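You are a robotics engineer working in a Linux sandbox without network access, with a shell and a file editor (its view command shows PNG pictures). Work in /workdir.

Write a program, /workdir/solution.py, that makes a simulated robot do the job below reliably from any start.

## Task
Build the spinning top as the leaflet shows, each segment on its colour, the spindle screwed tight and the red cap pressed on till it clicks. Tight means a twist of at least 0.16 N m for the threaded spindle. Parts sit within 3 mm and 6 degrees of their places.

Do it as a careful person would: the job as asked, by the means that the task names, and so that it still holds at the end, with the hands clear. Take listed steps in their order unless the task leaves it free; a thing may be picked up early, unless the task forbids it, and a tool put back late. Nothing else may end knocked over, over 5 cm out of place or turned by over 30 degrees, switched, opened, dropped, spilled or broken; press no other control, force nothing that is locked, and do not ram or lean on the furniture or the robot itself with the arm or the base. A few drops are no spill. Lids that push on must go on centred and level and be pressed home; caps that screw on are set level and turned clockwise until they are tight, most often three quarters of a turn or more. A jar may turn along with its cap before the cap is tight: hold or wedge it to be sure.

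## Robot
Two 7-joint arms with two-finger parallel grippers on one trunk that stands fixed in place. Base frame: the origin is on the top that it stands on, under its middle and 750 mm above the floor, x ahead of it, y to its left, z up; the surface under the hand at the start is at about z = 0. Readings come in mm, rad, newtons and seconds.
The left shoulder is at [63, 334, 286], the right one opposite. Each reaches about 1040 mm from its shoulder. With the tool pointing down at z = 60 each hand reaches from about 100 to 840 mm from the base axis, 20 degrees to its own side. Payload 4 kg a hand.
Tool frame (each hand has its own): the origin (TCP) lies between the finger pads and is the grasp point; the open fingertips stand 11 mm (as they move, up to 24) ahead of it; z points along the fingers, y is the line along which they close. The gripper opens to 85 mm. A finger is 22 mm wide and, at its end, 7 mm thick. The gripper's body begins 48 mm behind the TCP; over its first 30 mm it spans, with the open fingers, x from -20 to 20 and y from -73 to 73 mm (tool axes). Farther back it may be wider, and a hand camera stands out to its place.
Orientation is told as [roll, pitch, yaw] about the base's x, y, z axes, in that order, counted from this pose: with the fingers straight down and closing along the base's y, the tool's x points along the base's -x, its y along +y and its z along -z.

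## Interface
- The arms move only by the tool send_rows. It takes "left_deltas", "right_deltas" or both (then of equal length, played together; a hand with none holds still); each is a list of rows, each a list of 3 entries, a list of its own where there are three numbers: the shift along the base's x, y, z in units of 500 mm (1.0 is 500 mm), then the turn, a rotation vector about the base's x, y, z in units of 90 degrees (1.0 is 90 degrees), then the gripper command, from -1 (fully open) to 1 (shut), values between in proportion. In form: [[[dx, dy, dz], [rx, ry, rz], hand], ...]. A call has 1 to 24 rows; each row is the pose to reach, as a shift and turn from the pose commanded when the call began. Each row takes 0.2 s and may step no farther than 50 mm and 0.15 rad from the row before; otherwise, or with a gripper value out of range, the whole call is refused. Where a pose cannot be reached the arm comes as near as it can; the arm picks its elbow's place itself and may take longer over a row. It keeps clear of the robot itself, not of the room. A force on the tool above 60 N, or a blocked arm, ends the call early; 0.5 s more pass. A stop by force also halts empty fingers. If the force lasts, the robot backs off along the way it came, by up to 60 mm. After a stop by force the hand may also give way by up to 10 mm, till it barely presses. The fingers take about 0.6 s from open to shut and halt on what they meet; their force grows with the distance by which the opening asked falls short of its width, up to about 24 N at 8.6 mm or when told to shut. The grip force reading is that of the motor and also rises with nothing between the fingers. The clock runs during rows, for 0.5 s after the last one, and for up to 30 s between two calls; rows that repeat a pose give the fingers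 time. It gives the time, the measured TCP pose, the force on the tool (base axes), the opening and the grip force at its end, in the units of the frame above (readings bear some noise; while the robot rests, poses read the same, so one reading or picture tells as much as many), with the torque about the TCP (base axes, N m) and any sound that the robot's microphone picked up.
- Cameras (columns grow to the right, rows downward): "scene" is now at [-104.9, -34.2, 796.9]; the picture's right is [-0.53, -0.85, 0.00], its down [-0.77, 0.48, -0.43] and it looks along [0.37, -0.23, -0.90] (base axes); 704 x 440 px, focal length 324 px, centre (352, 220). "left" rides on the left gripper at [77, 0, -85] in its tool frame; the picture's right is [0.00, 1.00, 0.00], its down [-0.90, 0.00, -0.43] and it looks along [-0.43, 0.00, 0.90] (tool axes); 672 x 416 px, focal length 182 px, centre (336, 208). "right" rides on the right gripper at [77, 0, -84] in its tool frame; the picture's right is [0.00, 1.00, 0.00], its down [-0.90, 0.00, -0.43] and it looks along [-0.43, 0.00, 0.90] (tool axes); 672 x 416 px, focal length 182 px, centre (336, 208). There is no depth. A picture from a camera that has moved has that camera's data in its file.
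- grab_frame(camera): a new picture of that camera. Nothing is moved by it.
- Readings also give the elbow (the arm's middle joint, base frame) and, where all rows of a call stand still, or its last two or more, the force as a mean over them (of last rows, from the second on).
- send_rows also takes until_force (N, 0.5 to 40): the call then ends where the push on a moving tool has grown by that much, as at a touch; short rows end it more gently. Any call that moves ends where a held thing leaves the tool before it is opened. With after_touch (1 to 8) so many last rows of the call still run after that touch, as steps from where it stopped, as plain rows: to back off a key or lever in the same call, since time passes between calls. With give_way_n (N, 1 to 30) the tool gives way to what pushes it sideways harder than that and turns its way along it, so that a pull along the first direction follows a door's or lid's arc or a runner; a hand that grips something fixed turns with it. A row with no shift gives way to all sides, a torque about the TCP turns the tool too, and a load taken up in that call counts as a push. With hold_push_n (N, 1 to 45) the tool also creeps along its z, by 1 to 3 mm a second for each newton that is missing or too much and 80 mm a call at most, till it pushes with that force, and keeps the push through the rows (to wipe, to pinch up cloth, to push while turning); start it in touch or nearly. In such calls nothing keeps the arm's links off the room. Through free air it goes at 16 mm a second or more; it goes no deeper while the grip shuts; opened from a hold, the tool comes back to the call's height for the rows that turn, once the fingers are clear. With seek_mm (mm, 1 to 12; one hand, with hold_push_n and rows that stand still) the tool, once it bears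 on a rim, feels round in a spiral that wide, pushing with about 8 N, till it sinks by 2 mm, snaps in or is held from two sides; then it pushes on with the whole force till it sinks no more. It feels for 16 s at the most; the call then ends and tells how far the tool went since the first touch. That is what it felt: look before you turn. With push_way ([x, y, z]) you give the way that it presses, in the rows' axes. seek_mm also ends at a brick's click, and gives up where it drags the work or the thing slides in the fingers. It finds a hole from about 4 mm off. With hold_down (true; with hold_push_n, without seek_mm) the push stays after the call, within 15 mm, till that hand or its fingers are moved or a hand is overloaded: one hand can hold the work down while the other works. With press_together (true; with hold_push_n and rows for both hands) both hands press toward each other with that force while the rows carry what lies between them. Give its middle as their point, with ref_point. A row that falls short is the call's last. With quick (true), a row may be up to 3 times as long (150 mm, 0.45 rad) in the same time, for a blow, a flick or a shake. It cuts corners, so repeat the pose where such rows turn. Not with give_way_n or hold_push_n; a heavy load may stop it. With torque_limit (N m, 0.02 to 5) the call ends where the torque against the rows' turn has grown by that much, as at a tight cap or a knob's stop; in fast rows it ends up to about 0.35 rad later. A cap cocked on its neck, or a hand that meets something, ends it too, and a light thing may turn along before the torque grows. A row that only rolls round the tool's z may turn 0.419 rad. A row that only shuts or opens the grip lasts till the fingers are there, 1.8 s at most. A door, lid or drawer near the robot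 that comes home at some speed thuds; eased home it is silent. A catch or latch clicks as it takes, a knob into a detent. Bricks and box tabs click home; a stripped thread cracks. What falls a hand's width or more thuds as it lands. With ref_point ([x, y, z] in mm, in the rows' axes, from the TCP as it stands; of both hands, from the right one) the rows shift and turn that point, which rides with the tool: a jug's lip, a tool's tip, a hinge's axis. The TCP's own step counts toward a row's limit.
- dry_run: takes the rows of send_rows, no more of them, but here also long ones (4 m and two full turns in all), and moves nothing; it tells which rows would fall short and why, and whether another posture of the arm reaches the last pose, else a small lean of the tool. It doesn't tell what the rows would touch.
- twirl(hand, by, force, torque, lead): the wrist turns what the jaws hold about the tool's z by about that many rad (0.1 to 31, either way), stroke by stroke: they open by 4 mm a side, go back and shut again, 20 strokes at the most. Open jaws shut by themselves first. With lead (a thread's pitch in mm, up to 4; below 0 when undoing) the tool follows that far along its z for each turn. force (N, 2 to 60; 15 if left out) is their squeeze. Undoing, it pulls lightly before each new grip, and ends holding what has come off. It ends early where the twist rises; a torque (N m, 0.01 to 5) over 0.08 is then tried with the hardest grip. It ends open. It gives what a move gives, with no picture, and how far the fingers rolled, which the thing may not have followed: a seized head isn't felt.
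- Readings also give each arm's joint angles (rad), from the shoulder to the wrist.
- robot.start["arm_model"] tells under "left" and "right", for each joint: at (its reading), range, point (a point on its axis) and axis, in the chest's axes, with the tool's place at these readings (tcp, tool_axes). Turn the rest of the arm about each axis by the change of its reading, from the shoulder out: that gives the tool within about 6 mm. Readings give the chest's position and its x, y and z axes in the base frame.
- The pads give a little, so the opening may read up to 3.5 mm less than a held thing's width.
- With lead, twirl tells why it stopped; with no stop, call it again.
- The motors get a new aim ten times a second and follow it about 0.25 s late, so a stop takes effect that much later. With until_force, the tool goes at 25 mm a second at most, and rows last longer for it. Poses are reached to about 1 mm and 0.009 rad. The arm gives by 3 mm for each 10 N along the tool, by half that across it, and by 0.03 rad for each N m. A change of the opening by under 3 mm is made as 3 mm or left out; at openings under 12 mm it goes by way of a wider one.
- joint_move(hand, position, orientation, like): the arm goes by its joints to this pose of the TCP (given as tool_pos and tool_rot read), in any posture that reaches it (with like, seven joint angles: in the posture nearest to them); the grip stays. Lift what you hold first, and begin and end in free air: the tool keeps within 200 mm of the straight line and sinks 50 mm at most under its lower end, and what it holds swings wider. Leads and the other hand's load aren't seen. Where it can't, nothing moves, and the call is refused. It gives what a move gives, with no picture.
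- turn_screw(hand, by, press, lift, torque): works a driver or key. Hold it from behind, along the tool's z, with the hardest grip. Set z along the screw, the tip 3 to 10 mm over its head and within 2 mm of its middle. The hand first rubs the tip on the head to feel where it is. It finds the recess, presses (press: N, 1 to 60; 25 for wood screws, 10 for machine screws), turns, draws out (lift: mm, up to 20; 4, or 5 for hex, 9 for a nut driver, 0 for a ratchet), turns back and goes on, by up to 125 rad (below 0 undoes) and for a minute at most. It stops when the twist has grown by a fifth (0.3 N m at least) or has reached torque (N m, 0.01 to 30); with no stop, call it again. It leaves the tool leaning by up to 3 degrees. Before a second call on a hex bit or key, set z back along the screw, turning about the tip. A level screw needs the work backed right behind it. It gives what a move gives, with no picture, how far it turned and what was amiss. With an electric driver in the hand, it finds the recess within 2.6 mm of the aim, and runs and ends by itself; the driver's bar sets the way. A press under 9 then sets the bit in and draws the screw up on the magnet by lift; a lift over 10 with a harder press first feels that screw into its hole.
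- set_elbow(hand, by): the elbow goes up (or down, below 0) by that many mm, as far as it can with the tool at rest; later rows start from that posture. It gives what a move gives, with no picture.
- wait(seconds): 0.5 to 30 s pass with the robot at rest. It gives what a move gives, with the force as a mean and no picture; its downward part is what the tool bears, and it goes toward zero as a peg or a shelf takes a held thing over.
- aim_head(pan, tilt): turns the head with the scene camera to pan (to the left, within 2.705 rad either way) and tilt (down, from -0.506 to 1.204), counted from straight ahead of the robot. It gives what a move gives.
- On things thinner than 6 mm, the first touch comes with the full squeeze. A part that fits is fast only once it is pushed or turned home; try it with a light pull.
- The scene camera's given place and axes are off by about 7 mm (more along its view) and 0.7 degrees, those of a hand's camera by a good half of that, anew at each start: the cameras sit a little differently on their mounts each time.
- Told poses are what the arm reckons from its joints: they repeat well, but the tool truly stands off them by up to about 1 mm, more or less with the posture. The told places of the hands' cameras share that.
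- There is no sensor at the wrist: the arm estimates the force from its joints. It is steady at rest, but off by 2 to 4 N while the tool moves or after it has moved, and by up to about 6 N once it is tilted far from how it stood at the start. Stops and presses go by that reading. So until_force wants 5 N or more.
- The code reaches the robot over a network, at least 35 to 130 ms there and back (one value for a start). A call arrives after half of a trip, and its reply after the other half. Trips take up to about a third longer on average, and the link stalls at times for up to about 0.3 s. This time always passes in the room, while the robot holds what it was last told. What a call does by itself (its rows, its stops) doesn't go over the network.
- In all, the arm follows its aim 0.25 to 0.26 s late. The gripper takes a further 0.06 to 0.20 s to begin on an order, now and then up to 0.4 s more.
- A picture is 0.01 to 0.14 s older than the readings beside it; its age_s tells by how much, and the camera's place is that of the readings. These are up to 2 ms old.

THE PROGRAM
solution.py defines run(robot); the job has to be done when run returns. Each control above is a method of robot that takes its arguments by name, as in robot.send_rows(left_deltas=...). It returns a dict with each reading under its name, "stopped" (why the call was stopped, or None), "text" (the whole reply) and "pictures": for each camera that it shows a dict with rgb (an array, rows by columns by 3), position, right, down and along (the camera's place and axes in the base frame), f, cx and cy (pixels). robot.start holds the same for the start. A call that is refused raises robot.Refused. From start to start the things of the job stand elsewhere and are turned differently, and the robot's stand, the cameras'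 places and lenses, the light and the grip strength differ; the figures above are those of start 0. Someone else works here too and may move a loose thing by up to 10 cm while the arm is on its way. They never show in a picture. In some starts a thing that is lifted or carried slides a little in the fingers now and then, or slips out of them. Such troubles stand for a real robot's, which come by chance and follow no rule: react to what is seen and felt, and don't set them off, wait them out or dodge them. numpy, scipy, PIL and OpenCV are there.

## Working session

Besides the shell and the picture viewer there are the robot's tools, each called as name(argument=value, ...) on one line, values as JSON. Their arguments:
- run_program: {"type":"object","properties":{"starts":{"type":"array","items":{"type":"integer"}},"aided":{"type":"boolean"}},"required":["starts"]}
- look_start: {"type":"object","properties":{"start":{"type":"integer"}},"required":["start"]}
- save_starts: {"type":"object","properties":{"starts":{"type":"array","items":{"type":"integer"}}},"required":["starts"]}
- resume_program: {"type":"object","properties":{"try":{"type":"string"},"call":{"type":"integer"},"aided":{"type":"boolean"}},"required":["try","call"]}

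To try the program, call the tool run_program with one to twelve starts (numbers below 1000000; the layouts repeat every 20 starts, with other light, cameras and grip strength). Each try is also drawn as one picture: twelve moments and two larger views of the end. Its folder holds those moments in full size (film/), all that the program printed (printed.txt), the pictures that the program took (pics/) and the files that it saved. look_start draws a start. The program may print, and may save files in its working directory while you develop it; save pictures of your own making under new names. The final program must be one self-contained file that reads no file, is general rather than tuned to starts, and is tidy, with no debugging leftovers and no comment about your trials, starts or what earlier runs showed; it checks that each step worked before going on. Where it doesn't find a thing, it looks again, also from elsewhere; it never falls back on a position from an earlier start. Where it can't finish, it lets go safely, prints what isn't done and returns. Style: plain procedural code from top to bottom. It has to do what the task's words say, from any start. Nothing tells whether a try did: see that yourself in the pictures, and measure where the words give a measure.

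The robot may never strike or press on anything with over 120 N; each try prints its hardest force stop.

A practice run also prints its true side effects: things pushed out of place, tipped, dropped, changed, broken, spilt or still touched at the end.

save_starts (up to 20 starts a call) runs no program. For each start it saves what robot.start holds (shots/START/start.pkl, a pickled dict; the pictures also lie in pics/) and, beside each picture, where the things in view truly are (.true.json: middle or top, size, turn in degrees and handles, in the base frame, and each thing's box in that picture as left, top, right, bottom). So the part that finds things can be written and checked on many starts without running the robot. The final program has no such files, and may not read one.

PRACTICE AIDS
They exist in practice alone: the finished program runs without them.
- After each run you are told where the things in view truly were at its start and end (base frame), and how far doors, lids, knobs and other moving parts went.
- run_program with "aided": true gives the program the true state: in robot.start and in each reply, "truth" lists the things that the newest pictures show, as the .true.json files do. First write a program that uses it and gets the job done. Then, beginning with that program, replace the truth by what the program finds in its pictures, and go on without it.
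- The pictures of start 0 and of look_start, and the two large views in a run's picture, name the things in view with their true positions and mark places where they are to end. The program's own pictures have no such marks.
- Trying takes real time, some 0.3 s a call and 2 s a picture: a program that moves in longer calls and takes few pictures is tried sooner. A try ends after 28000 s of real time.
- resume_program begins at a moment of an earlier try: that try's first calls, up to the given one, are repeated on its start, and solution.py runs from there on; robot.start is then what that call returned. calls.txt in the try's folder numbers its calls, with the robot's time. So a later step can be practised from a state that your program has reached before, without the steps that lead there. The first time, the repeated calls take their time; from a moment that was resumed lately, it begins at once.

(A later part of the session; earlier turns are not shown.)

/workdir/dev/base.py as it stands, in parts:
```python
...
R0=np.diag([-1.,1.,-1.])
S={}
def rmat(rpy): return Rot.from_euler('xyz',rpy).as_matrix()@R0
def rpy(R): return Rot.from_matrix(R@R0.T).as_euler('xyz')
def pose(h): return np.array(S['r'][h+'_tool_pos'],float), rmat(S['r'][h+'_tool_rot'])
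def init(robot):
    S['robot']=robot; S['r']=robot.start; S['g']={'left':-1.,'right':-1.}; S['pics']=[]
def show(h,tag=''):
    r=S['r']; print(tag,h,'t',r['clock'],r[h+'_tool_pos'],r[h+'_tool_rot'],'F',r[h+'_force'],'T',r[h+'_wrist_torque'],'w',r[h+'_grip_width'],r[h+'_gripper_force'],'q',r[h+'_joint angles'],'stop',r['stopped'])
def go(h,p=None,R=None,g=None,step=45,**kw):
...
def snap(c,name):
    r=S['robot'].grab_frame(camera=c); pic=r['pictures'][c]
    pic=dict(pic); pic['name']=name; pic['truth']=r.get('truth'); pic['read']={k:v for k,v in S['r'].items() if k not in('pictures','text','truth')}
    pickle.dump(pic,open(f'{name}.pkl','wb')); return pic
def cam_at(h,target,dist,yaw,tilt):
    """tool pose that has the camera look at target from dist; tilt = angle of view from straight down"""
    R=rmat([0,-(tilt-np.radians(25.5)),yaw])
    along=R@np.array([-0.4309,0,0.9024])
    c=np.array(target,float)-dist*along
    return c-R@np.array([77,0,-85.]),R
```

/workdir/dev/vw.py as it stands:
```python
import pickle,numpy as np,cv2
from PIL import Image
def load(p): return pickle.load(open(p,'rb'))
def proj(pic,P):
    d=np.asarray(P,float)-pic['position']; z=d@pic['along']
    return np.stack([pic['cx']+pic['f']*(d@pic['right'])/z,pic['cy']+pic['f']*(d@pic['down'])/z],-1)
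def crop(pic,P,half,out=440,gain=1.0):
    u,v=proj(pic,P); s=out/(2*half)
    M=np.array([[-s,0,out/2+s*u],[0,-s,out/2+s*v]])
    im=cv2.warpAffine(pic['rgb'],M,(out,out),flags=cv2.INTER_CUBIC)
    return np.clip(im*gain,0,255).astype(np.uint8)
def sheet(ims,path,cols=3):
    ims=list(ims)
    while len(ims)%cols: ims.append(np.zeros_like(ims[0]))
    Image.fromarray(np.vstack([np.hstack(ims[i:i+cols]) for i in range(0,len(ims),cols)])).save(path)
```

View /workdir/tmp/b.png

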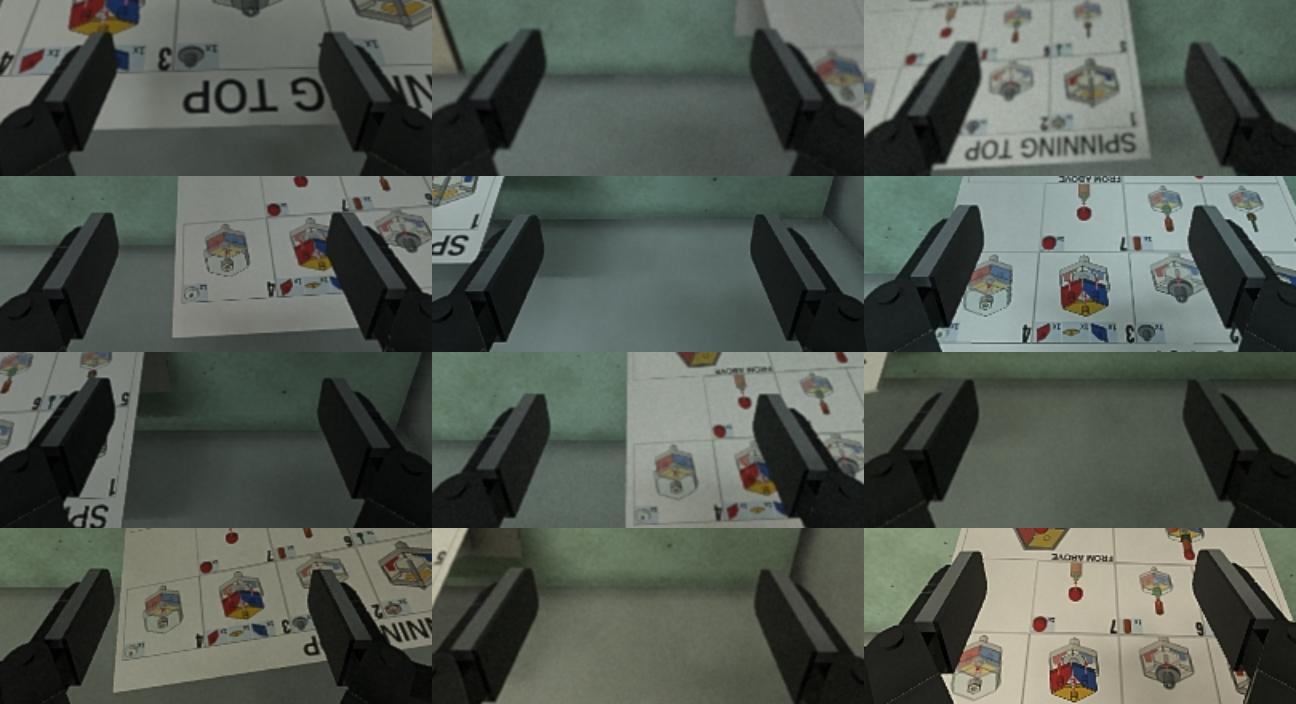

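View /workdir/runs/003_start2/film.png

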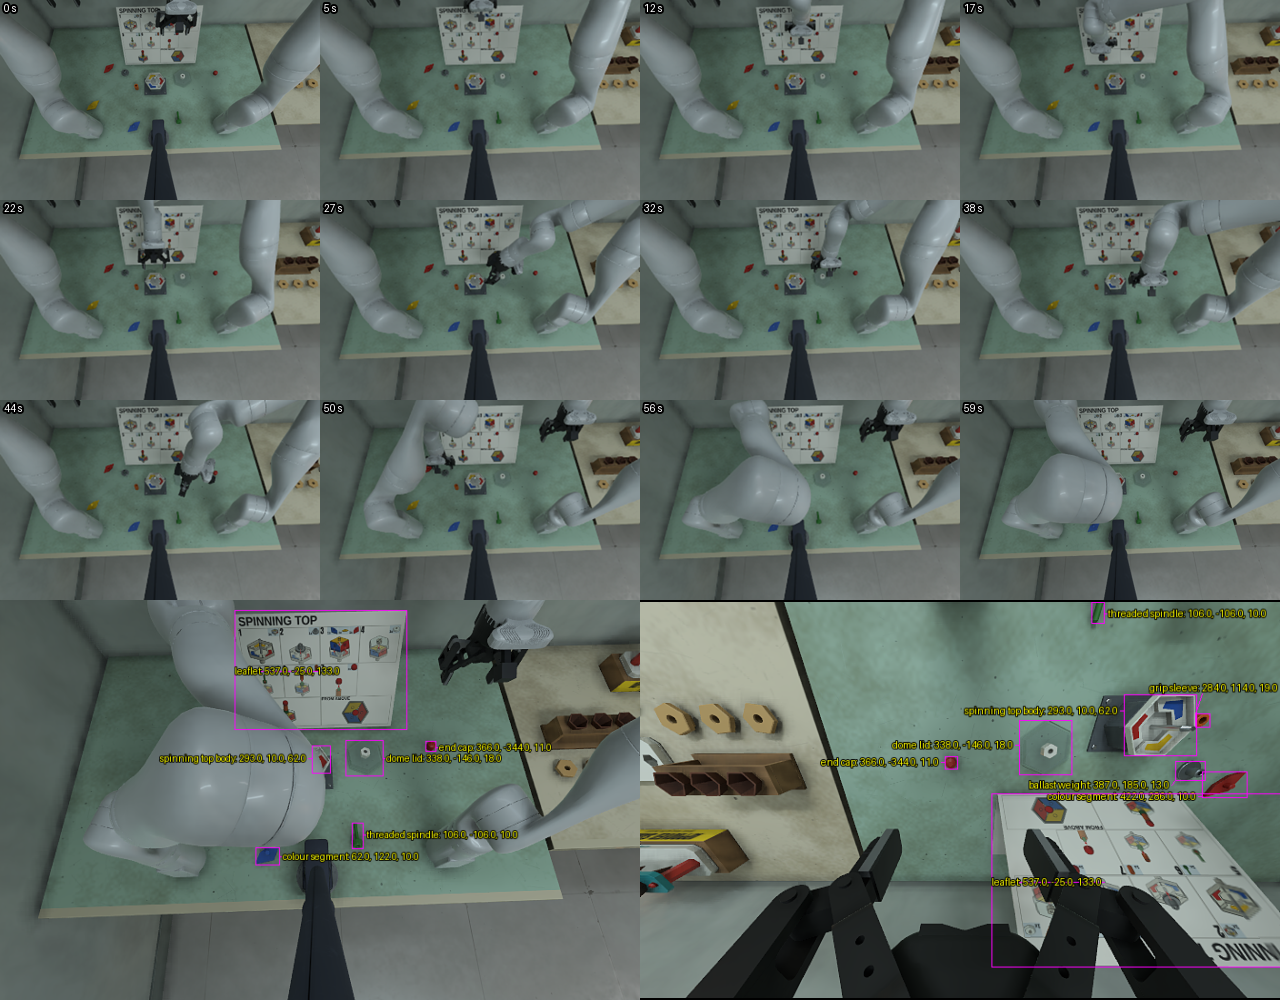

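```bash
cd /workdir && cat > dev/kin.py <<'EOF'
def fk(h,q):
    m=S['model'][h]; R=np.eye(3); t=np.zeros(3); pts=[];axs=[]
    for i in range(7):
        p=R@m['point'][i]+t; a=R@m['axis'][i]; pts.append(p); axs.append(a)
        Q=Rot.from_rotvec(a*(q[i]-m['at'][i])).as_matrix(); R=Q@R; t=Q@(t-p)+p
    c=np.array([0,0,285.8])
    return R@m['tcp']+t+c, R@np.array(m['tool_axes']).T, np.array(pts)+c, np.array(axs)
def ik(h,p,R,q0):
    q=np.array(q0,float)
    for it in range(60):
        pp,RR,pts,axs=fk(h,q)
        e=np.r_[(p-pp)/300,Rot.from_matrix(R@RR.T).as_rotvec()]
        J=np.vstack([np.cross(axs,pp-pts).T/300,axs.T])
        Ji=J.T@np.linalg.inv(J@J.T+1e-3*np.eye(6))
        nul=np.zeros(7); nul[2]=-q[2]*0.5
        dq=Ji@e+(np.eye(7)-np.linalg.pinv(J)@J)@nul
        q+=dq*min(1,0.3/np.abs(dq).max())
    q=(q+np.pi)%(2*np.pi)-np.pi
    return q,np.linalg.norm(e)
def jm(h,p,R,like=None):
    if like is None: like,_=ik(h,np.array(p,float),R,[0.3,0.3,0,1.5,0,1.3,0])
    S['r']=S['robot'].joint_move(hand=h,position=list(map(float,p)),orientation=list(map(float,rpy(R))),like=list(map(float,like)))
    print('like',np.round(like,2)); show(h,'jm')
EOF
cat > dev/ex2.py <<'EOF'
def run(robot):
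    init(robot); S['model']=robot.start['arm_model']
    B=np.array([t['centre'] for t in robot.start['truth'] if t['name']=='spinning top body'][0]); B[2]=0
    for h,s in (('right',-1),('left',1)):
        jm(h,[380,s*380,350],rmat([0,0,-np.pi/2 if h=='right' else np.pi/2]))
    snap('scene','scene0')
    for h,s in (('right',-1),('left',1)):
        go(h,B+[0,0,250]); show(h); snap(h,f'{h}_b0')
        go(h,B+[0,0,150]); show(h); snap(h,f'{h}_b1')
        for i,(y,z) in enumerate([(0,150),(s*np.pi/2,150),(s*np.pi,150),(s*1.5*np.pi*0.93,150)]):
            go(h,B+[0,0,z],rmat([0,0,y])); show(h); snap(h,f'{h}_b{i+2}')
        go(h,B+[0,0,220],rmat([0,0,s*np.pi])); show(h); snap(h,f'{h}_b6')
        go(h,B+[0,0,170],rmat([0,0,s*np.pi/2])@Rot.from_rotvec([0,-0.5,0]).as_matrix()); show(h); snap(h,f'{h}_b7')
        go(h,B+[0,0,170],rmat([0,0,s*np.pi/2])@Rot.from_rotvec([0,0.5,0]).as_matrix()); show(h); snap(h,f'{h}_b8')
        go(h,B+[0,0,250],rmat([0,0,s*np.pi/2]))
        go(h,[250,s*100,300],rmat([0,-0.6,s*2.8])); show(h); snap(h,f'{h}_m0')
        go(h,[200,s*50,400],rmat([0,-0.7,s*np.pi])); show(h); snap(h,f'{h}_m1')
        go(h,[300,s*100,350],rmat([0,0,s*np.pi/2]))
        go(h,[380,s*380,350]); show(h)
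    h='left'
    p0,Ra=pose(h)
    for tgt in ([148,-309,20],[100,-100,20],[60,0,20],[-68,-240,20],[150,300,20]):
        rows=[[list((np.array([tgt[0],tgt[1],350])-p0)/500),[0,0,0],-1],[list((np.array(tgt)-p0)/500),[0,0,0],-1]]
        r=robot.dry_run(left_deltas=rows); print(tgt,{k:v for k,v in r.items()})
EOF
cat dev/base.py dev/kin.py dev/ex2.py > solution.py
```

```text
(no output)
```

run_program(starts=[2], aided=true)

```text
start 2: the program ran to its end; ended at 91 s after 58 calls; force stops 0; side effects: none; picture: runs/004_start2/film.png
truly, at the start (base frame, mm): ballast weight middle [387.0, 185.0, 13.0], turned -157.0 degrees; colour segment middle [422.0, 286.0, 10.0], turned 49.0 degrees; colour segment middle [185.0, 346.0, 10.0], turned -138.0 degrees; colour segment middle [62.0, 122.0, 10.0], turned -140.0 degrees; dome lid middle [338.0, -146.0, 18.0], turned -53.0 degrees; grip sleeve middle [284.0, 114.0, 19.0], turned 17.0 degrees; threaded spindle middle [106.0, -106.0, 10.0], turned 26.0 degrees; end cap middle [366.0, -344.0, 11.0], turned 107.0 degrees; spinning top body middle [293.0, 10.0, 62.0], turned -90.0 degrees; leaflet middle [537.0, -25.0, 133.0], turned -90.0 degrees
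truly, at the end (base frame, mm): ballast weight middle [387.0, 185.0, 13.0], turned -157.0 degrees; colour segment middle [422.0, 286.0, 10.0], turned 49.0 degrees; colour segment middle [185.0, 346.0, 10.0], turned -138.0 degrees; colour segment middle [62.0, 122.0, 10.0], turned -140.0 degrees; dome lid middle [338.0, -146.0, 18.0], turned -53.0 degrees; grip sleeve middle [284.0, 114.0, 19.0], turned 17.0 degrees; threaded spindle middle [106.0, -106.0, 10.0], turned 26.0 degrees; end cap middle [366.0, -344.0, 11.0], turned 107.0 degrees
, {'name': 'colour segment', 'centre': [422.0, 286.0, 10.0], 'size': [38.0, 82.0, 20.0], 'yaw': 49.0, 'tilt': 0, 'foot_top_z': [0.0, 20.0]}, {'name': 'colour segment', 'centre': [185.0, 346.0, 10.0], 'size': [38.0, 82.0, 20.0], 'yaw': -138.0, 'tilt': 0, 'foot_top_z': [0.0, 20.0]}, {'name': 'colour segment', 'centre': [62.0, 122.0, 10.0], 'size': [38.0, 82.0, 20.0], 'yaw': -140.0, 'tilt': 0, 'foot_top_z': [0.0, 20.0]}, {'name': 'dome lid', 'centre': [338.0, -146.0, 18.0], 'size': [114.0, 99.0, 36.0], 'yaw': -53.0, 'tilt': 0, 'foot_top_z': [0.0, 36.0]}, {'name': 'grip sleeve', 'centre': [284.0, 114.0, 19.0], 'size': [22.0, 22.0, 38.0], 'yaw': 17.0, 'tilt': 0, 'foot_top_z': [0.0, 38.0]}, {'name': 'threaded spindle', 'centre': [106.0, -106.0, 10.0], 'size': [27.0, 27.0, 66.0], 'yaw': 26.0, 'tilt': 100, 'foot_top_z': [-10.0, 30.0]}, {'name': 'end cap', 'centre': [366.0, -344.0, 11.0], 'size': [26.0, 26.0, 21.0], 'yaw': 107.0, 'tilt': 0, 'foot_top_z': [0.0, 21.0]}], 'pictures': {}}
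[150, 300, 20] {'stopped': None, 'text': "left hand would fall short: row 2 (row 2: the arm would meet the robot's body; short by 318.0 mm and 0.0 rad; no clear posture reaches the last pose from here)", 'left hand would fall short': "row 2 (row 2: the arm would meet the robot's body; short by 318.0 mm and 0.0 rad; no clear posture reaches the last pose from here)", 'truth': [{'name': 'ballast weight', 'centre': [387.0, 185.0, 13.0], 'size': [44.0, 44.0, 26.0], 'yaw': -157.0, 'tilt': 0, 'foot_top_z': [0.0, 26.0]}, {'name': 'colour segment', 'centre': [422.0, 286.0, 10.0], 'size': [38.0, 82.0, 20.0], 'yaw': 49.0, 'tilt': 0, 'foot_top_z': [0.0, 20.0]}, {'name': 'colour segment', 'centre': [185.0, 346.0, 10.0], 'size': [38.0, 82.0, 20.0], 'yaw': -138.0, 'tilt': 0, 'foot_top_z': [0.0, 20.0]}, {'name': 'colour segment', 'centre': [62.0, 122.0, 10.0], 'size': [38.0, 82.0, 20.0], 'yaw': -140.0, 'tilt': 0, 'foot_top_z': [0.0, 20.0]}, {'name': 'dome lid', 'centre': [338.0, -146.0, 18.0], 'size': [114.0, 99.0, 36.0], 'yaw': -53.0, 'tilt': 0, 'foot_top_z': [0.0, 36.0]}, {'name': 'grip sleeve', 'centre': [284.0, 114.0, 19.0], 'size': [22.0, 22.0, 38.0], 'yaw': 17.0, 'tilt': 0, 'foot_top_z': [0.0, 38.0]}, {'name': 'threaded spindle', 'centre': [106.0, -106.0, 10.0], 'size': [27.0, 27.0, 66.0], 'yaw': 26.0, 'tilt': 100, 'foot_top_z': [-10.0, 30.0]}, {'name': 'end cap', 'centre': [366.0, -344.0, 11.0], 'size': [26.0, 26.0, 21.0], 'yaw': 107.0, 'tilt': 0, 'foot_top_z': [0.0, 21.0]}], 'pictures': {}}
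```

```bash
cd /workdir && cut -c1-260 runs/004_start2/printed.txt | sed 's/F \[.*w 85//' ; python3 -c "
import sys; sys.path.insert(0,'dev')
from vw import *
L=lambda n: load(f'runs/004_start2/{n}.pkl')['rgb']
sheet([L('left_m0')[::-1,::-1],L('left_m1')[::-1,::-1],L('right_m0')[::-1,::-1],L('scene0')[:416,16:688]],'tmp/a.png',2)
"
```

```text
like [-0.16  0.03  0.    1.69 -0.    1.42  1.73]
jm right t 2.7 [379.7, -380.2, 350.1] [-0.003, 0.003, -1.571] .1 0.2 q [-0.007, 0.028, 0.161, 1.691, -0.007, 1.426, 1.74] stop None
like [-0.16  0.03  0.    1.69 -0.    1.42  1.73]
jm left t 16.4 [379.6, 380.2, 349.6] [0.004, 0.0, 1.573] .1 0.0 q [-0.016, 0.028, 0.15, 1.693, -0.003, 1.424, 1.735] stop None
 right t 19.9 [292.7, 9.7, 250.2] [-0.004, 0.002, -1.567] .1 0.1 q [0.698, 0.326, -0.356, 1.679, 0.119, 1.159, 0.49] stop None
 right t 21.9 [293.7, 9.4, 150.4] [-0.004, 0.002, -1.567] .1 0.0 q [0.724, 0.459, -0.328, 1.85, 0.185, 0.862, 0.431] stop None
 right t 25.1 [293.4, 10.4, 149.6] [0.007, -0.003, -0.005] .1 0.1 q [0.461, 0.546, -0.73, 1.848, 0.452, 0.911, 1.737] stop None
 right t 28.2 [292.2, 10.3, 149.5] [-0.002, 0.0, -1.569] .1 0.2 q [0.735, 0.461, -0.323, 1.852, 0.185, 0.86, 0.426] stop None
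 right t 31.3 [293.5, 10.2, 150.3] [0.0, -0.003, 3.138] .1 0.2 q [1.014, 0.433, 0.07, 1.861, -0.042, 0.852, -0.927] stop None
 right t 33.8 [293.0, 9.8, 150.1] [-0.002, 0.006, 1.904] .1 0.1 q [1.271, 0.449, 0.414, 1.873, -0.222, 0.869, -1.988] stop None
 right t 36.3 [293.0, 9.8, 220.5] [0.0, 0.002, -3.14] .1 0.2 q [1.063, 0.332, 0.127, 1.752, -0.045, 1.061, -0.918] stop None
 right t 39.5 [292.7, 10.2, 169.3] [0.0, -0.503, -1.574] .1 0.0 q [1.031, 0.719, -0.164, 1.408, 0.291, 1.503, 0.297] stop None
 right t 41.8 [292.8, 9.8, 170.3] [0.007, 0.497, -1.564] .1 0.0 q [0.091, 0.363, -0.75, 2.206, -0.332, 0.325, 1.108] stop None
 right t 46.0 [250.4, -100.0, 300.3] [0.002, -0.605, -2.803] .1 0.0 q [0.627, 0.41, -0.075, 1.543, -0.178, 1.759, -0.347] stop None
 right t 47.3 [199.0, -49.6, 400.2] [-0.003, -0.698, -3.138] .1 0.0 q [0.66, 0.312, -0.042, 1.417, -0.45, 1.944, -0.75] stop None
 right t 53.4 [379.4, -379.0, 350.3] [0.002, -0.004, -1.571] .1 0.0 q [0.052, 0.023, 0.213, 1.698, -0.002, 1.419, 1.73] stop None
 left t 56.6 [293.9, 10.6, 250.2] [0.004, 0.0, 1.573] .1 0.1 q [0.654, 0.293, -0.361, 1.726, 0.11, 1.147, 0.52] stop None
 left t 57.9 [293.3, 9.7, 150.7] [0.005, -0.002, 1.571] .1 0.0 q [0.689, 0.431, -0.335, 1.899, 0.182, 0.845, 0.452] stop None
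 left t 61.8 [292.3, 9.2, 150.1] [-0.003, 0.0, -0.002] .1 0.1 q [0.419, 0.515, -0.735, 1.895, 0.436, 0.894, 1.775] stop None
 left t 64.9 [292.9, 10.1, 149.4] [0.002, 0.002, 1.573] .1 0.1 q [0.696, 0.429, -0.326, 1.906, 0.178, 0.833, 0.456] stop None
 left t 68.0 [292.9, 10.3, 149.9] [0.0, 0.0, 3.142] .1 0.0 q [0.984, 0.401, 0.061, 1.916, -0.033, 0.824, -0.906] stop None
 left t 70.5 [292.8, 10.1, 149.8] [-0.005, -0.002, -1.899] .1 0.1 q [1.204, 0.414, 0.363, 1.922, -0.199, 0.843, -1.977] stop None
 left t 73.0 [293.8, 9.7, 220.8] [0.002, 0.002, 3.137] .1 0.1 q [1.033, 0.297, 0.124, 1.803, -0.042, 1.042, -0.888] stop None
 left t 76.2 [292.6, 9.6, 169.6] [-0.002, -0.499, 1.572] .1 0.1 q [0.995, 0.682, -0.19, 1.484, 0.309, 1.464, 0.29] stop None
 left t 78.6 [293.1, 10.7, 169.6] [-0.002, 0.497, 1.573] .1 0.2 q [-0.002, 0.349, -0.785, 2.239, -0.384, 0.337, 1.201] stop None
 left t 82.7 [249.7, 100.1, 301.0] [-0.002, -0.606, 2.806] .1 0.1 q [0.625, 0.41, -0.079, 1.543, -0.176, 1.759, -0.353] stop None
 left t 84.0 [199.9, 49.7, 400.1] [-0.001, -0.693, 3.138] .1 0.1 q [0.66, 0.314, -0.047, 1.412, -0.443, 1.946, -0.754] stop None
 left t 90.1 [379.2, 379.3, 350.1] [0.005, -0.005, 1.572] .1 0.1 q [0.045, 0.026, 0.204, 1.695, 0.002, 1.426, 1.728] stop None
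[148, -309, 20] {'stopped': None, 'text': 'left hand would fall short: row 1, 2 (row 1: the arm would meet the other arm; short by 76.0 mm and 0.0 rad; no clear posture reaches the last pose from here)', 'left hand would fall short': 'row 1, 2 (row 1: the arm 
[100, -100, 20] {'stopped': None, 'text': 'every row is in reach', 'every row is in reach': '', 'truth': [{'name': 'ballast weight', 'centre': [387.0, 185.0, 13.0], 'size': [44.0, 44.0, 26.0], 'yaw': -157.0, 'tilt': 0, 'foot_top_z': [0.0, 26.0]}, {'name': 'col
[60, 0, 20] {'stopped': None, 'text': "left hand would fall short: row 2 (row 2: the arm would meet the robot's body; short by 172.0 mm and 0.0 rad; no clear posture reaches the last pose from here)", 'left hand would fall short': "row 2 (row 2: the arm would 
[-68, -240, 20] {'stopped': None, 'text': 'every row is in reach', 'every row is in reach': '', 'truth': [{'name': 'ballast weight', 'centre': [387.0, 185.0, 13.0], 'size': [44.0, 44.0, 26.0], 'yaw': -157.0, 'tilt': 0, 'foot_top_z': [0.0, 26.0]}, {'name': 'col
[150, 300, 20] {'stopped': None, 'text': "left hand would fall short: row 2 (row 2: the arm would meet the robot's body; short by 318.0 mm and 0.0 rad; no clear posture reaches the last pose from here)", 'left hand would fall short': "row 2 (row 2: the arm wou
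```

View /workdir/tmp/a.png

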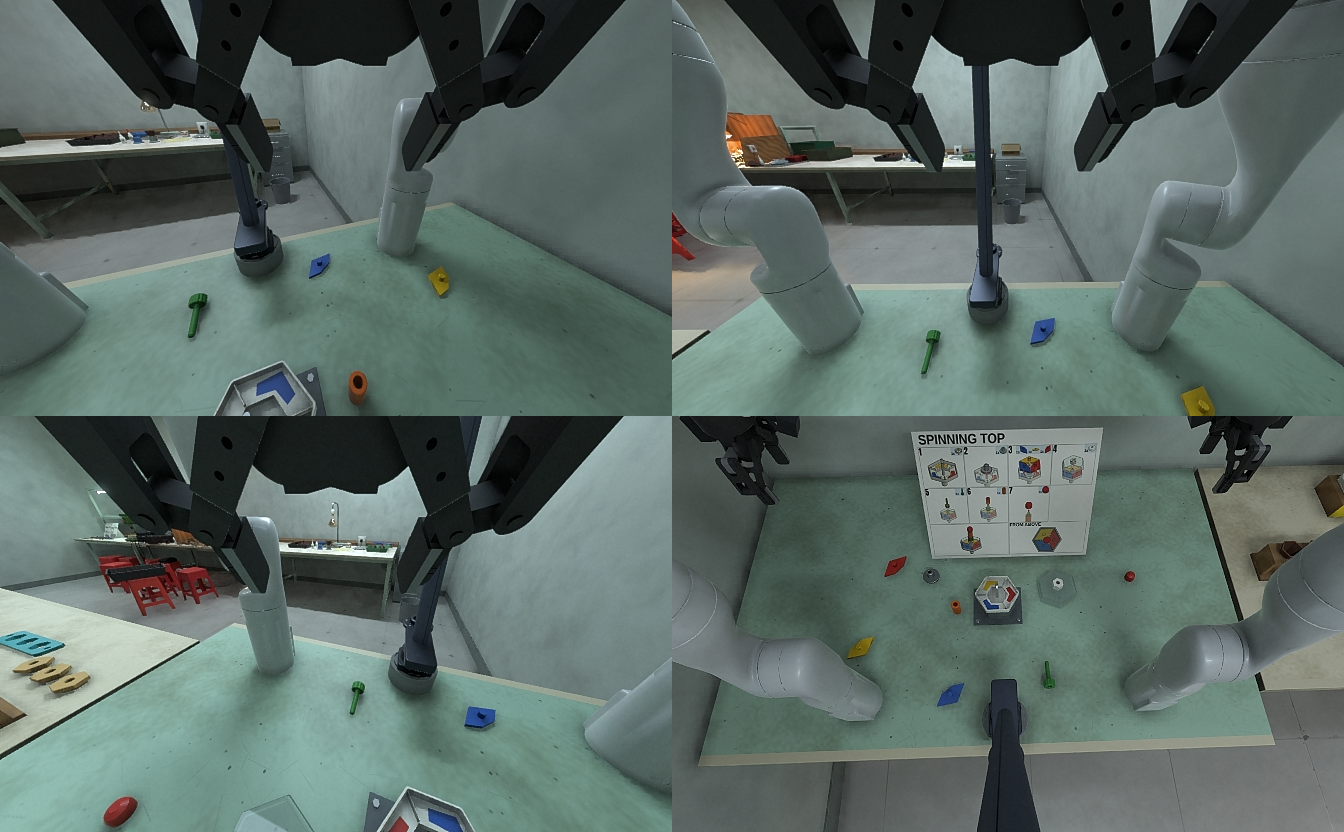

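```bash
cd /workdir && cat > dev/fit0.py <<'EOF'
import sys; sys.path.insert(0,'/workdir/dev')
from vw import *
from scipy.spatial.transform import Rotation as Rot
from scipy.optimize import least_squares
np.set_printoptions(precision=3,suppress=True,linewidth=200)
def cam(pic,c=np.zeros(6)):
    A=np.stack([pic['right'],pic['down'],pic['along']],1)
    return pic['position']+A@c[:3], A@Rot.from_rotvec(c[3:6]).as_matrix()
def pj(pic,c,P):
    C,A=cam(pic,c); d=(P-C)@A; x=d[...,:2]/d[...,2:]
    f=pic['f']
    if len(c)>6: x=x*(1+c[7]*(x**2).sum(-1,keepdims=True)); f=f*(1+c[6])
    return x*f+[pic['cx']-.5,pic['cy']-.5]
def profiles(img,uv,n,reach):
    s=np.arange(-reach-1.5,reach+1.51,0.25); t=n[:,::-1]*[1,-1]; out=0
    for k in(-.7,0,.7):
        p=(uv+k*t)[:,None]+s[None,:,None]*n[:,None]
        out=out+cv2.remap(img,p[...,0].astype(np.float32),p[...,1].astype(np.float32),cv2.INTER_CUBIC,borderMode=cv2.BORDER_REPLICATE)/3
    return s,out
def peak(s,g):
    i=np.clip(g.argmax(1),1,g.shape[1]-2); k=np.arange(len(g)); a,b,c=g[k,i-1],g[k,i],g[k,i+1]
    return s[i]+0.25*np.clip(0.5*(a-c)/np.minimum(a-2*b+c,-1e-6),-1,1),b
def step(img,uv,n,reach):
    s,p=profiles(img,uv,n,reach); return peak(s[6:-6],(p[:,3:-9]-p[:,9:-3]))
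def ridge(img,uv,n,reach):
    s,p=profiles(img,uv,n,reach); return peak(s[6:-6],2*p[:,6:-6]-p[:,:-12]-p[:,12:])
def along(poly,ts):
    a=poly; b=np.roll(poly,-1,0)
    P=(a[:,None]+(b-a)[:,None]*np.array(ts)[None,:,None]).reshape(-1,3); T=np.repeat(b-a,len(ts),0)
    return P,T/np.linalg.norm(T,axis=1)[:,None]
def normals(pic,c,P,T):
    uv=pj(pic,c,P); t=pj(pic,c,P+0.1*T)-uv; t/=np.linalg.norm(t,axis=1)[:,None]
    return uv,np.stack([-t[:,1],t[:,0]],1)
def rz(a): return Rot.from_rotvec([0,0,a]).as_matrix()
EOF
cat > dev/fitbody.py <<'EOF'
from fit0 import *
def model(g,b):
    ro,xo,yo,xi,yi,ri,zp,rr,zr=g
    ch=np.array([[ro,0,zp],[xo,yo,zp],[xi,yi,zp],[ri,0,zp],[xi,-yi,zp],[xo,-yo,zp]])
    out=[]
    for k in range(3):
        P,T=along(ch@rz(b[2]+k*2*np.pi/3).T,np.linspace(.25,.75,5)); out.append((P+[b[0],b[1],0],T))
    a=np.arange(6)*np.pi/3+b[2]
    P,T=along(np.stack([rr*np.cos(a),rr*np.sin(a),0*a+zr],1),np.linspace(.12,.88,10)); out.append((P+[b[0],b[1],0],T))
    return out
for h in ['right','left']:
    pics=[load(f'runs/004_start2/{h}_b{i}.pkl') for i in range(9)]
    for free in (0,1):
        x=np.r_[np.zeros(8),293,10,-np.pi/2,47,32,21.8,23.5,16.7,30.8,60,52,69]
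        for it,reach in enumerate([4,3,2,1.5,1.5,1.5]):
            obs=[]
            for pic in pics:
                I=pic['rgb'].astype(np.float32); chans=[I[...,0]-I[...,1],I[...,0]/2+I[...,1]/2-I[...,2],I[...,2]-I[...,0],I.min(-1)]
                o=[]
                for k,(P,T) in enumerate(model(x[11:],x[8:11])):
                    uv,n=normals(pic,x[:8],P,T)
                    d,w=(step if k<3 else ridge)(chans[k],uv,n,reach)
                    ok=w>0.5*np.percentile(w,75)
                    o.append((uv+d[:,None]*n,n,ok))
                obs.append(o)
            def res(x,split=False):
                m=model(x[11:],x[8:11]); r=[]
                for pic,o in zip(pics,obs):
                    r.append(np.concatenate([((pj(pic,x[:8],P)-q)*n).sum(1)[ok] for (P,T),(q,n,ok) in zip(m,o)]))
                if split: return r
                return np.r_[np.concatenate(r),x[6:8]*(1 if free else 1e4)]
            x=least_squares(res,x,loss='soft_l1',f_scale=0.3,x_scale='jac').x
        print(h,'cam',x[:3],np.degrees(x[3:6]),x[6:8]*100,'body',x[8:10],np.degrees(x[10]),'g',x[11:]); print('   ',np.array([np.median(np.abs(r)) for r in res(x,True)]))
    ims=[]
    for pic in pics[:9]:
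        u0=pj(pic,x[:8],np.array([293,10,65.]))-70; s=3
        im=cv2.warpAffine(pic['rgb'],np.array([[s,0,-s*u0[0]],[0,s,-s*u0[1]]]),(420,420),flags=cv2.INTER_CUBIC)
        for P,T in model(x[11:],x[8:11]):
            for u in (pj(pic,x[:8],P)-u0)*s: cv2.circle(im,(int(round(u[0])),int(round(u[1]))),1,(0,255,0),-1)
        ims.append(im)
sheet(ims[1:3]+ims[5:9],'tmp/a.png',3)
EOF
python3 dev/fitbody.py
```

```text
right cam [-1.818  0.698 -0.015] [-0.218 -0.073  0.01 ] [-0. -0.] body [292.201  11.104] -90.10088966383547 g [45.701 30.929 21.679 22.446 16.874 30.36  63.965 51.808 73.944]
    [0.106 0.106 0.129 0.083 0.115 0.115 0.136 0.097 0.069]
right cam [-1.82   0.471  0.309] [-0.261 -0.074  0.011] [-0.179 -0.543] body [292.2    11.107] -90.10793136522695 g [45.763 30.983 21.708 22.474 16.893 30.406 63.765 51.888 73.75 ]
    [0.11  0.104 0.12  0.093 0.113 0.124 0.136 0.095 0.065]
left cam [ 1.566 -2.516  0.901] [-0.016 -0.105  0.333] [ 0. -0.] body [293.408   9.806] -90.16902378137614 g [45.732 30.903 21.597 22.498 16.89  30.488 64.669 51.85  74.712]
    [0.127 0.079 0.208 0.141 0.108 0.098 0.082 0.134 0.141]
left cam [ 1.567 -2.449  0.687] [ 0.001 -0.104  0.334] [ 0.142 -0.073] body [293.407   9.804] -90.17377840351057 g [45.711 30.891 21.587 22.489 16.893 30.472 64.696 51.837 74.719]
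    [0.121 0.078 0.208 0.133 0.102 0.109 0.087 0.121 0.145]
```

View /workdir/tmp/a.png

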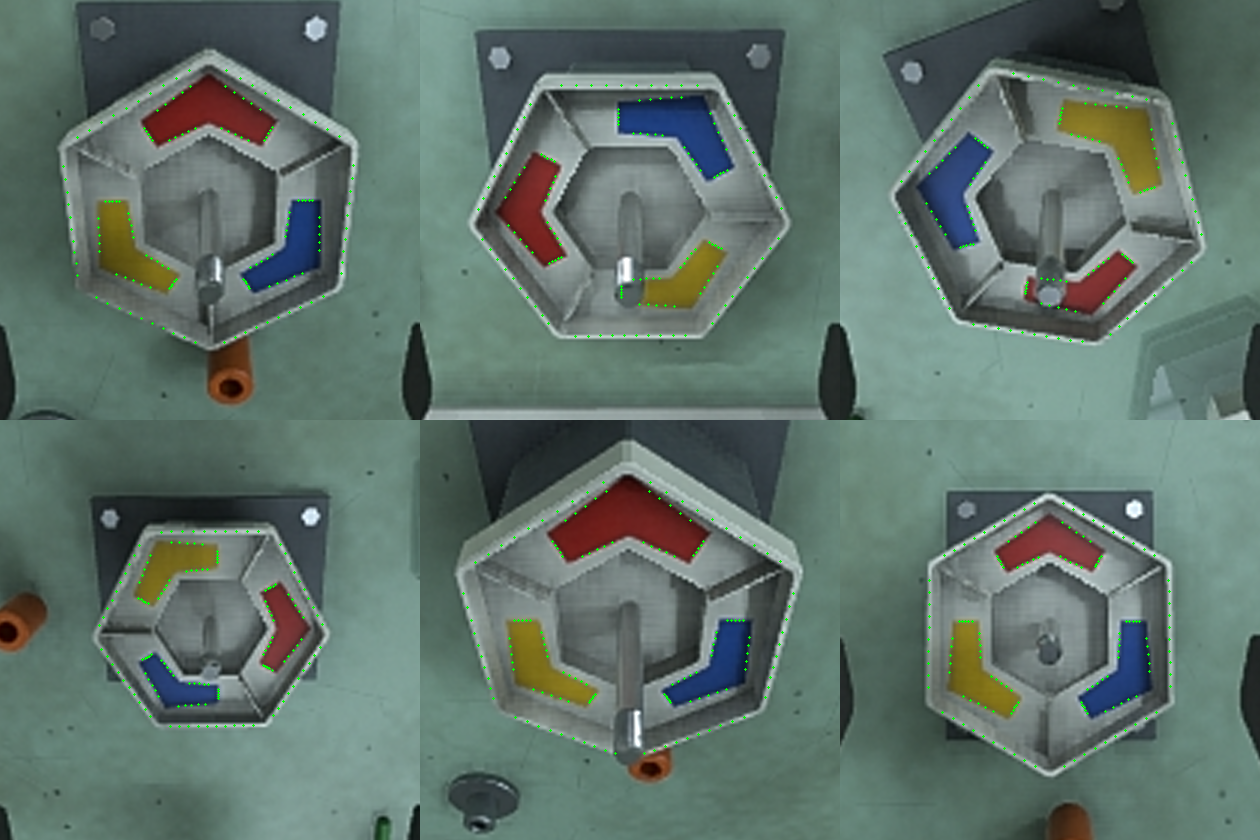

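```bash
cd /workdir
cat > dev/ex3.py <<'EOF'
def run(robot):
    init(robot); S['model']=robot.start['arm_model']
    for h,s in (('right',-1),('left',1)):
        jm(h,[380,s*380,350],rmat([0,0,s*np.pi/2]))
    def views(h,s,name,P,yaws,z):
        P=np.array(P,float)
        go(h,[P[0],P[1],220])
        for i,y in enumerate(yaws):
            R=rmat([0,0,y]); go(h,P+[0,0,z+60],R); go(h,P+[0,0,z],R); snap(h,f'{name}{i}a')
            go(h,P+[0,0,z+20]-R[:,0]*60,R); snap(h,f'{name}{i}b'); go(h,P+[0,0,z+60],R)
        go(h,[P[0],P[1],220])
    h='right'
    views(h,-1,'cap',[366,-344,0],[-np.pi/2,-2.8],45)
    views(h,-1,'lid',[338,-146,0],[-2.8,-1.5],70)
    views(h,-1,'spi',[106,-106,0],[-2.4,-1.3],50)
    go(h,[300,-250,220]); 
    p,R=cam_at(h,[106,-106,10],200,-2.6,np.radians(65)); go(h,p,R); snap(h,'spis'); go(h,[300,-250,220],rmat([0,0,-1.57]))
    p,R=cam_at(h,[366,-344,10],170,-1.9,np.radians(65)); go(h,p+[0,0,60],R);go(h,p,R); snap(h,'caps'); go(h,p+[0,0,100],R); go(h,[366,-344,150],rmat([0,0,-1.57]))
    R=rmat([0,0,-1.57])
    for k in range(5):
        go(h,[366,-344,80],R); show(h,'rep')
    for k in range(3):
        go(h,[366,-344,29],R,g=0); show(h,'rep')
    go(h,g=1); show(h,'grip'); go(h,[366,-344,150]); show(h,'lift'); snap(h,'caph')
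    h='left'
    views(h,1,'seg',[422,286,0],[np.pi/2,2.8],50)
    views(h,1,'bal',[387,185,0],[2.8,1.6],55)
    p,R=cam_at(h,[422,286,10],170,2.6,np.radians(65)); go(h,[350,300,200],rmat([0,0,2.0]))
    p,R=cam_at(h,[422,286,10],170,1.2,np.radians(65)); go(h,p+[0,0,150],R)
    go(h,[300,300,250],rmat([0,0,1.57]))
    views(h,1,'sle',[284,114,0],[1.57],110)
    go(h,[300,300,350],rmat([0,0,1.57]))
    go('right',[300,-150,330],rmat([0,0,-1.57])); go('right',[300,-60,300],rmat([1.3,0,0])@R0@rmat([0,0,-1.57])); show('right')
    go(h,[300,250,330],rmat([0,0,1.57])); go(h,[300,250,330],rmat([0,0,3.0])); go(h,[300,250,330],rmat([0,0,4.71])); 
    p,R=cam_at(h,[300,-40,295],170,-1.57,np.radians(80)); go(h,p+[0,100,0],R); go(h,p,R); show(h); snap(h,'capu')
EOF
cat dev/base.py dev/kin.py dev/ex3.py > solution.py
```

```text
(no output)
```

run_program(starts=[2])

```text
start 2: the program ran to its end; ended at 141 s after 112 calls; force stops 0; side effects: spin knob is still touched; picture: runs/005_start2/film.png
truly, at the start (base frame, mm): ballast weight middle [387.0, 185.0, 13.0], turned -157.0 degrees; colour segment middle [422.0, 286.0, 10.0], turned 49.0 degrees; colour segment middle [185.0, 346.0, 10.0], turned -138.0 degrees; colour segment middle [62.0, 122.0, 10.0], turned -140.0 degrees; dome lid middle [338.0, -146.0, 18.0], turned -53.0 degrees; grip sleeve middle [284.0, 114.0, 19.0], turned 17.0 degrees; threaded spindle middle [106.0, -106.0, 10.0], turned 26.0 degrees; end cap middle [366.0, -344.0, 11.0], turned 107.0 degrees; spinning top body middle [293.0, 10.0, 62.0], turned -90.0 degrees; leaflet middle [537.0, -25.0, 133.0], turned -90.0 degrees
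truly, at the end (base frame, mm): ballast weight middle [387.0, 185.0, 13.0], turned -157.0 degrees; colour segment middle [422.0, 286.0, 10.0], turned 49.0 degrees; colour segment middle [185.0, 346.0, 10.0], turned -138.0 degrees; colour segment middle [62.0, 122.0, 10.0], turned -140.0 degrees; dome lid middle [338.0, -146.0, 18.0], turned -53.0 degrees; grip sleeve middle [284.0, 114.0, 19.0], turned 17.0 degrees; threaded spindle middle [106.0, -106.0, 10.0], turned 26.0 degrees; end cap middle [300.0, -41.0, 295.0], turned 133.0 degrees; spinning top body middle [293.0, 10.0, 62.0], turned -90.0 degrees; leaflet middle [537.0, -25.0, 133.0], turned -90.0 degrees
, -1.576] F [1.1, -0.1, -0.5] T [0.1, 0.25, -0.06] w 85.1 0.2 q [-0.007, 0.024, 0.157, 1.696, -0.003, 1.419, 1.73] stop None
like [-0.16  0.03  0.    1.69 -0.    1.42  1.73]
jm left t 16.4 [380.3, 380.1, 349.7] [-0.002, 0.0, 1.576] F [1.0, 0.8, 0.2] T [-0.11, 0.13, -0.07] w 85.1 0.0 q [-0.002, 0.026, 0.164, 1.695, -0.003, 1.419, 1.731] stop None
rep right t 74.7 [366.1, -343.0, 80.4] [-0.004, 0.002, -1.567] F [-0.1, -0.5, 0.4] T [0.06, -0.03, 0.01] w 85.1 0.1 q [-0.911, 1.1, -1.527, 2.243, 1.21, 1.251, 0.312] stop None
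rep right t 75.5 [366.2, -345.1, 80.0] [-0.002, 0.002, -1.576] F [0.0, 0.2, 0.2] T [0.01, 0.17, 0.01] w 85.1 0.1 q [-0.916, 1.098, -1.525, 2.244, 1.213, 1.25, 0.307] stop None
rep right t 76.3 [365.7, -343.8, 79.7] [0.007, 0.002, -1.568] F [-0.1, -0.1, -0.5] T [0.04, 0.07, 0.06] w 85.1 0.0 q [-0.915, 1.096, -1.527, 2.253, 1.222, 1.244, 0.304] stop None
rep right t 77.1 [365.7, -343.7, 79.7] [-0.002, -0.007, -1.567] F [-0.8, 0.3, -0.5] T [-0.1, -0.03, -0.13] w 85.1 0.2 q [-0.904, 1.094, -1.522, 2.246, 1.215, 1.251, 0.304] stop None
rep right t 77.9 [366.2, -344.8, 80.1] [-0.002, 0.002, -1.576] F [-1.0, 0.1, -0.2] T [-0.06, -0.01, -0.06] w 85.1 0.0 q [-0.916, 1.096, -1.525, 2.246, 1.213, 1.248, 0.305] stop None
rep right t 78.9 [366.2, -343.1, 29.0] [-0.003, 0.002, -1.569] F [0.0, -1.4, -0.2] T [0.27, 0.07, 0.02] w 43.2 0.0 q [-0.862, 1.192, -1.396, 2.285, 1.379, 1.197, 0.222] stop None
rep right t 79.7 [365.7, -344.3, 28.9] [-0.002, 0.002, -1.569] F [0.3, -0.8, -0.4] T [0.09, 0.2, -0.03] w 43.2 0.0 q [-0.866, 1.192, -1.395, 2.286, 1.382, 1.196, 0.223] stop None
rep right t 80.5 [366.3, -344.2, 29.8] [0.008, 0.002, -1.569] F [-0.3, -1.0, -0.6] T [0.06, 0.05, -0.18] w 43.2 0.1 q [-0.869, 1.187, -1.398, 2.295, 1.391, 1.192, 0.213] stop None
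grip right t 81.7 [366.2, -344.2, 29.7] [0.007, -0.002, -1.569] F [-0.7, -0.4, 2.7] T [0.27, 0.08, -0.16] w 25.6 40.3 q [-0.864, 1.185, -1.395, 2.295, 1.391, 1.192, 0.211] stop None
lift right t 82.9 [366.2, -344.6, 149.6] [0.009, -0.002, -1.569] F [0.3, -0.5, -0.9] T [0.06, 0.04, -0.14] w 25.6 40.9 q [-0.984, 0.986, -1.696, 2.162, 1.021, 1.346, 0.419] stop None
 right t 130.8 [300.0, -59.7, 300.3] [-0.007, 1.297, -1.576] F [-2.6, -1.0, 2.8] T [0.05, -0.16, -0.33] w 25.6 40.6 q [-0.955, 1.351, -1.812, 2.449, 1.04, 0.26, 0.213] stop None
 left t 141.2 [298.7, 13.5, 336.8] [0.0, -0.951, -1.569] F [-0.4, 0.3, 1.8] T [0.28, -0.14, 0.22] w 85.1 0.1 q [0.154, -0.005, -0.106, 2.225, -1.166, 1.026, -1.121] stop None
```

```bash
cd /workdir && python3 -c "
import sys; sys.path.insert(0,'dev')
from vw import *
L=lambda n: load(f'runs/005_start2/{n}.pkl')
g=1.3
sheet([crop(L('caps'),[366,-344,10],25,330,g),crop(L('caph'),[366,-344,131],40,330,g),crop(L('capu'),[300,-41,295],40,330,g),crop(L('spis'),[106,-106,10],40,330,g),
crop(L('spi0a'),[106,-106,10],55,330,g),crop(L('spi1b'),[106,-106,10],55,330,g),crop(L('lid0a'),[338,-146,18],90,330,g),crop(L('lid1b'),[338,-146,18],90,330,g),
crop(L('seg0a'),[422,286,8],60,330,g),crop(L('seg1b'),[422,286,8],60,330,g),crop(L('bal0a'),[387,185,13],40,330,g),crop(L('bal1b'),[387,185,13],40,330,g)],'tmp/a.png',4)
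"
```

```text
(no output)
```

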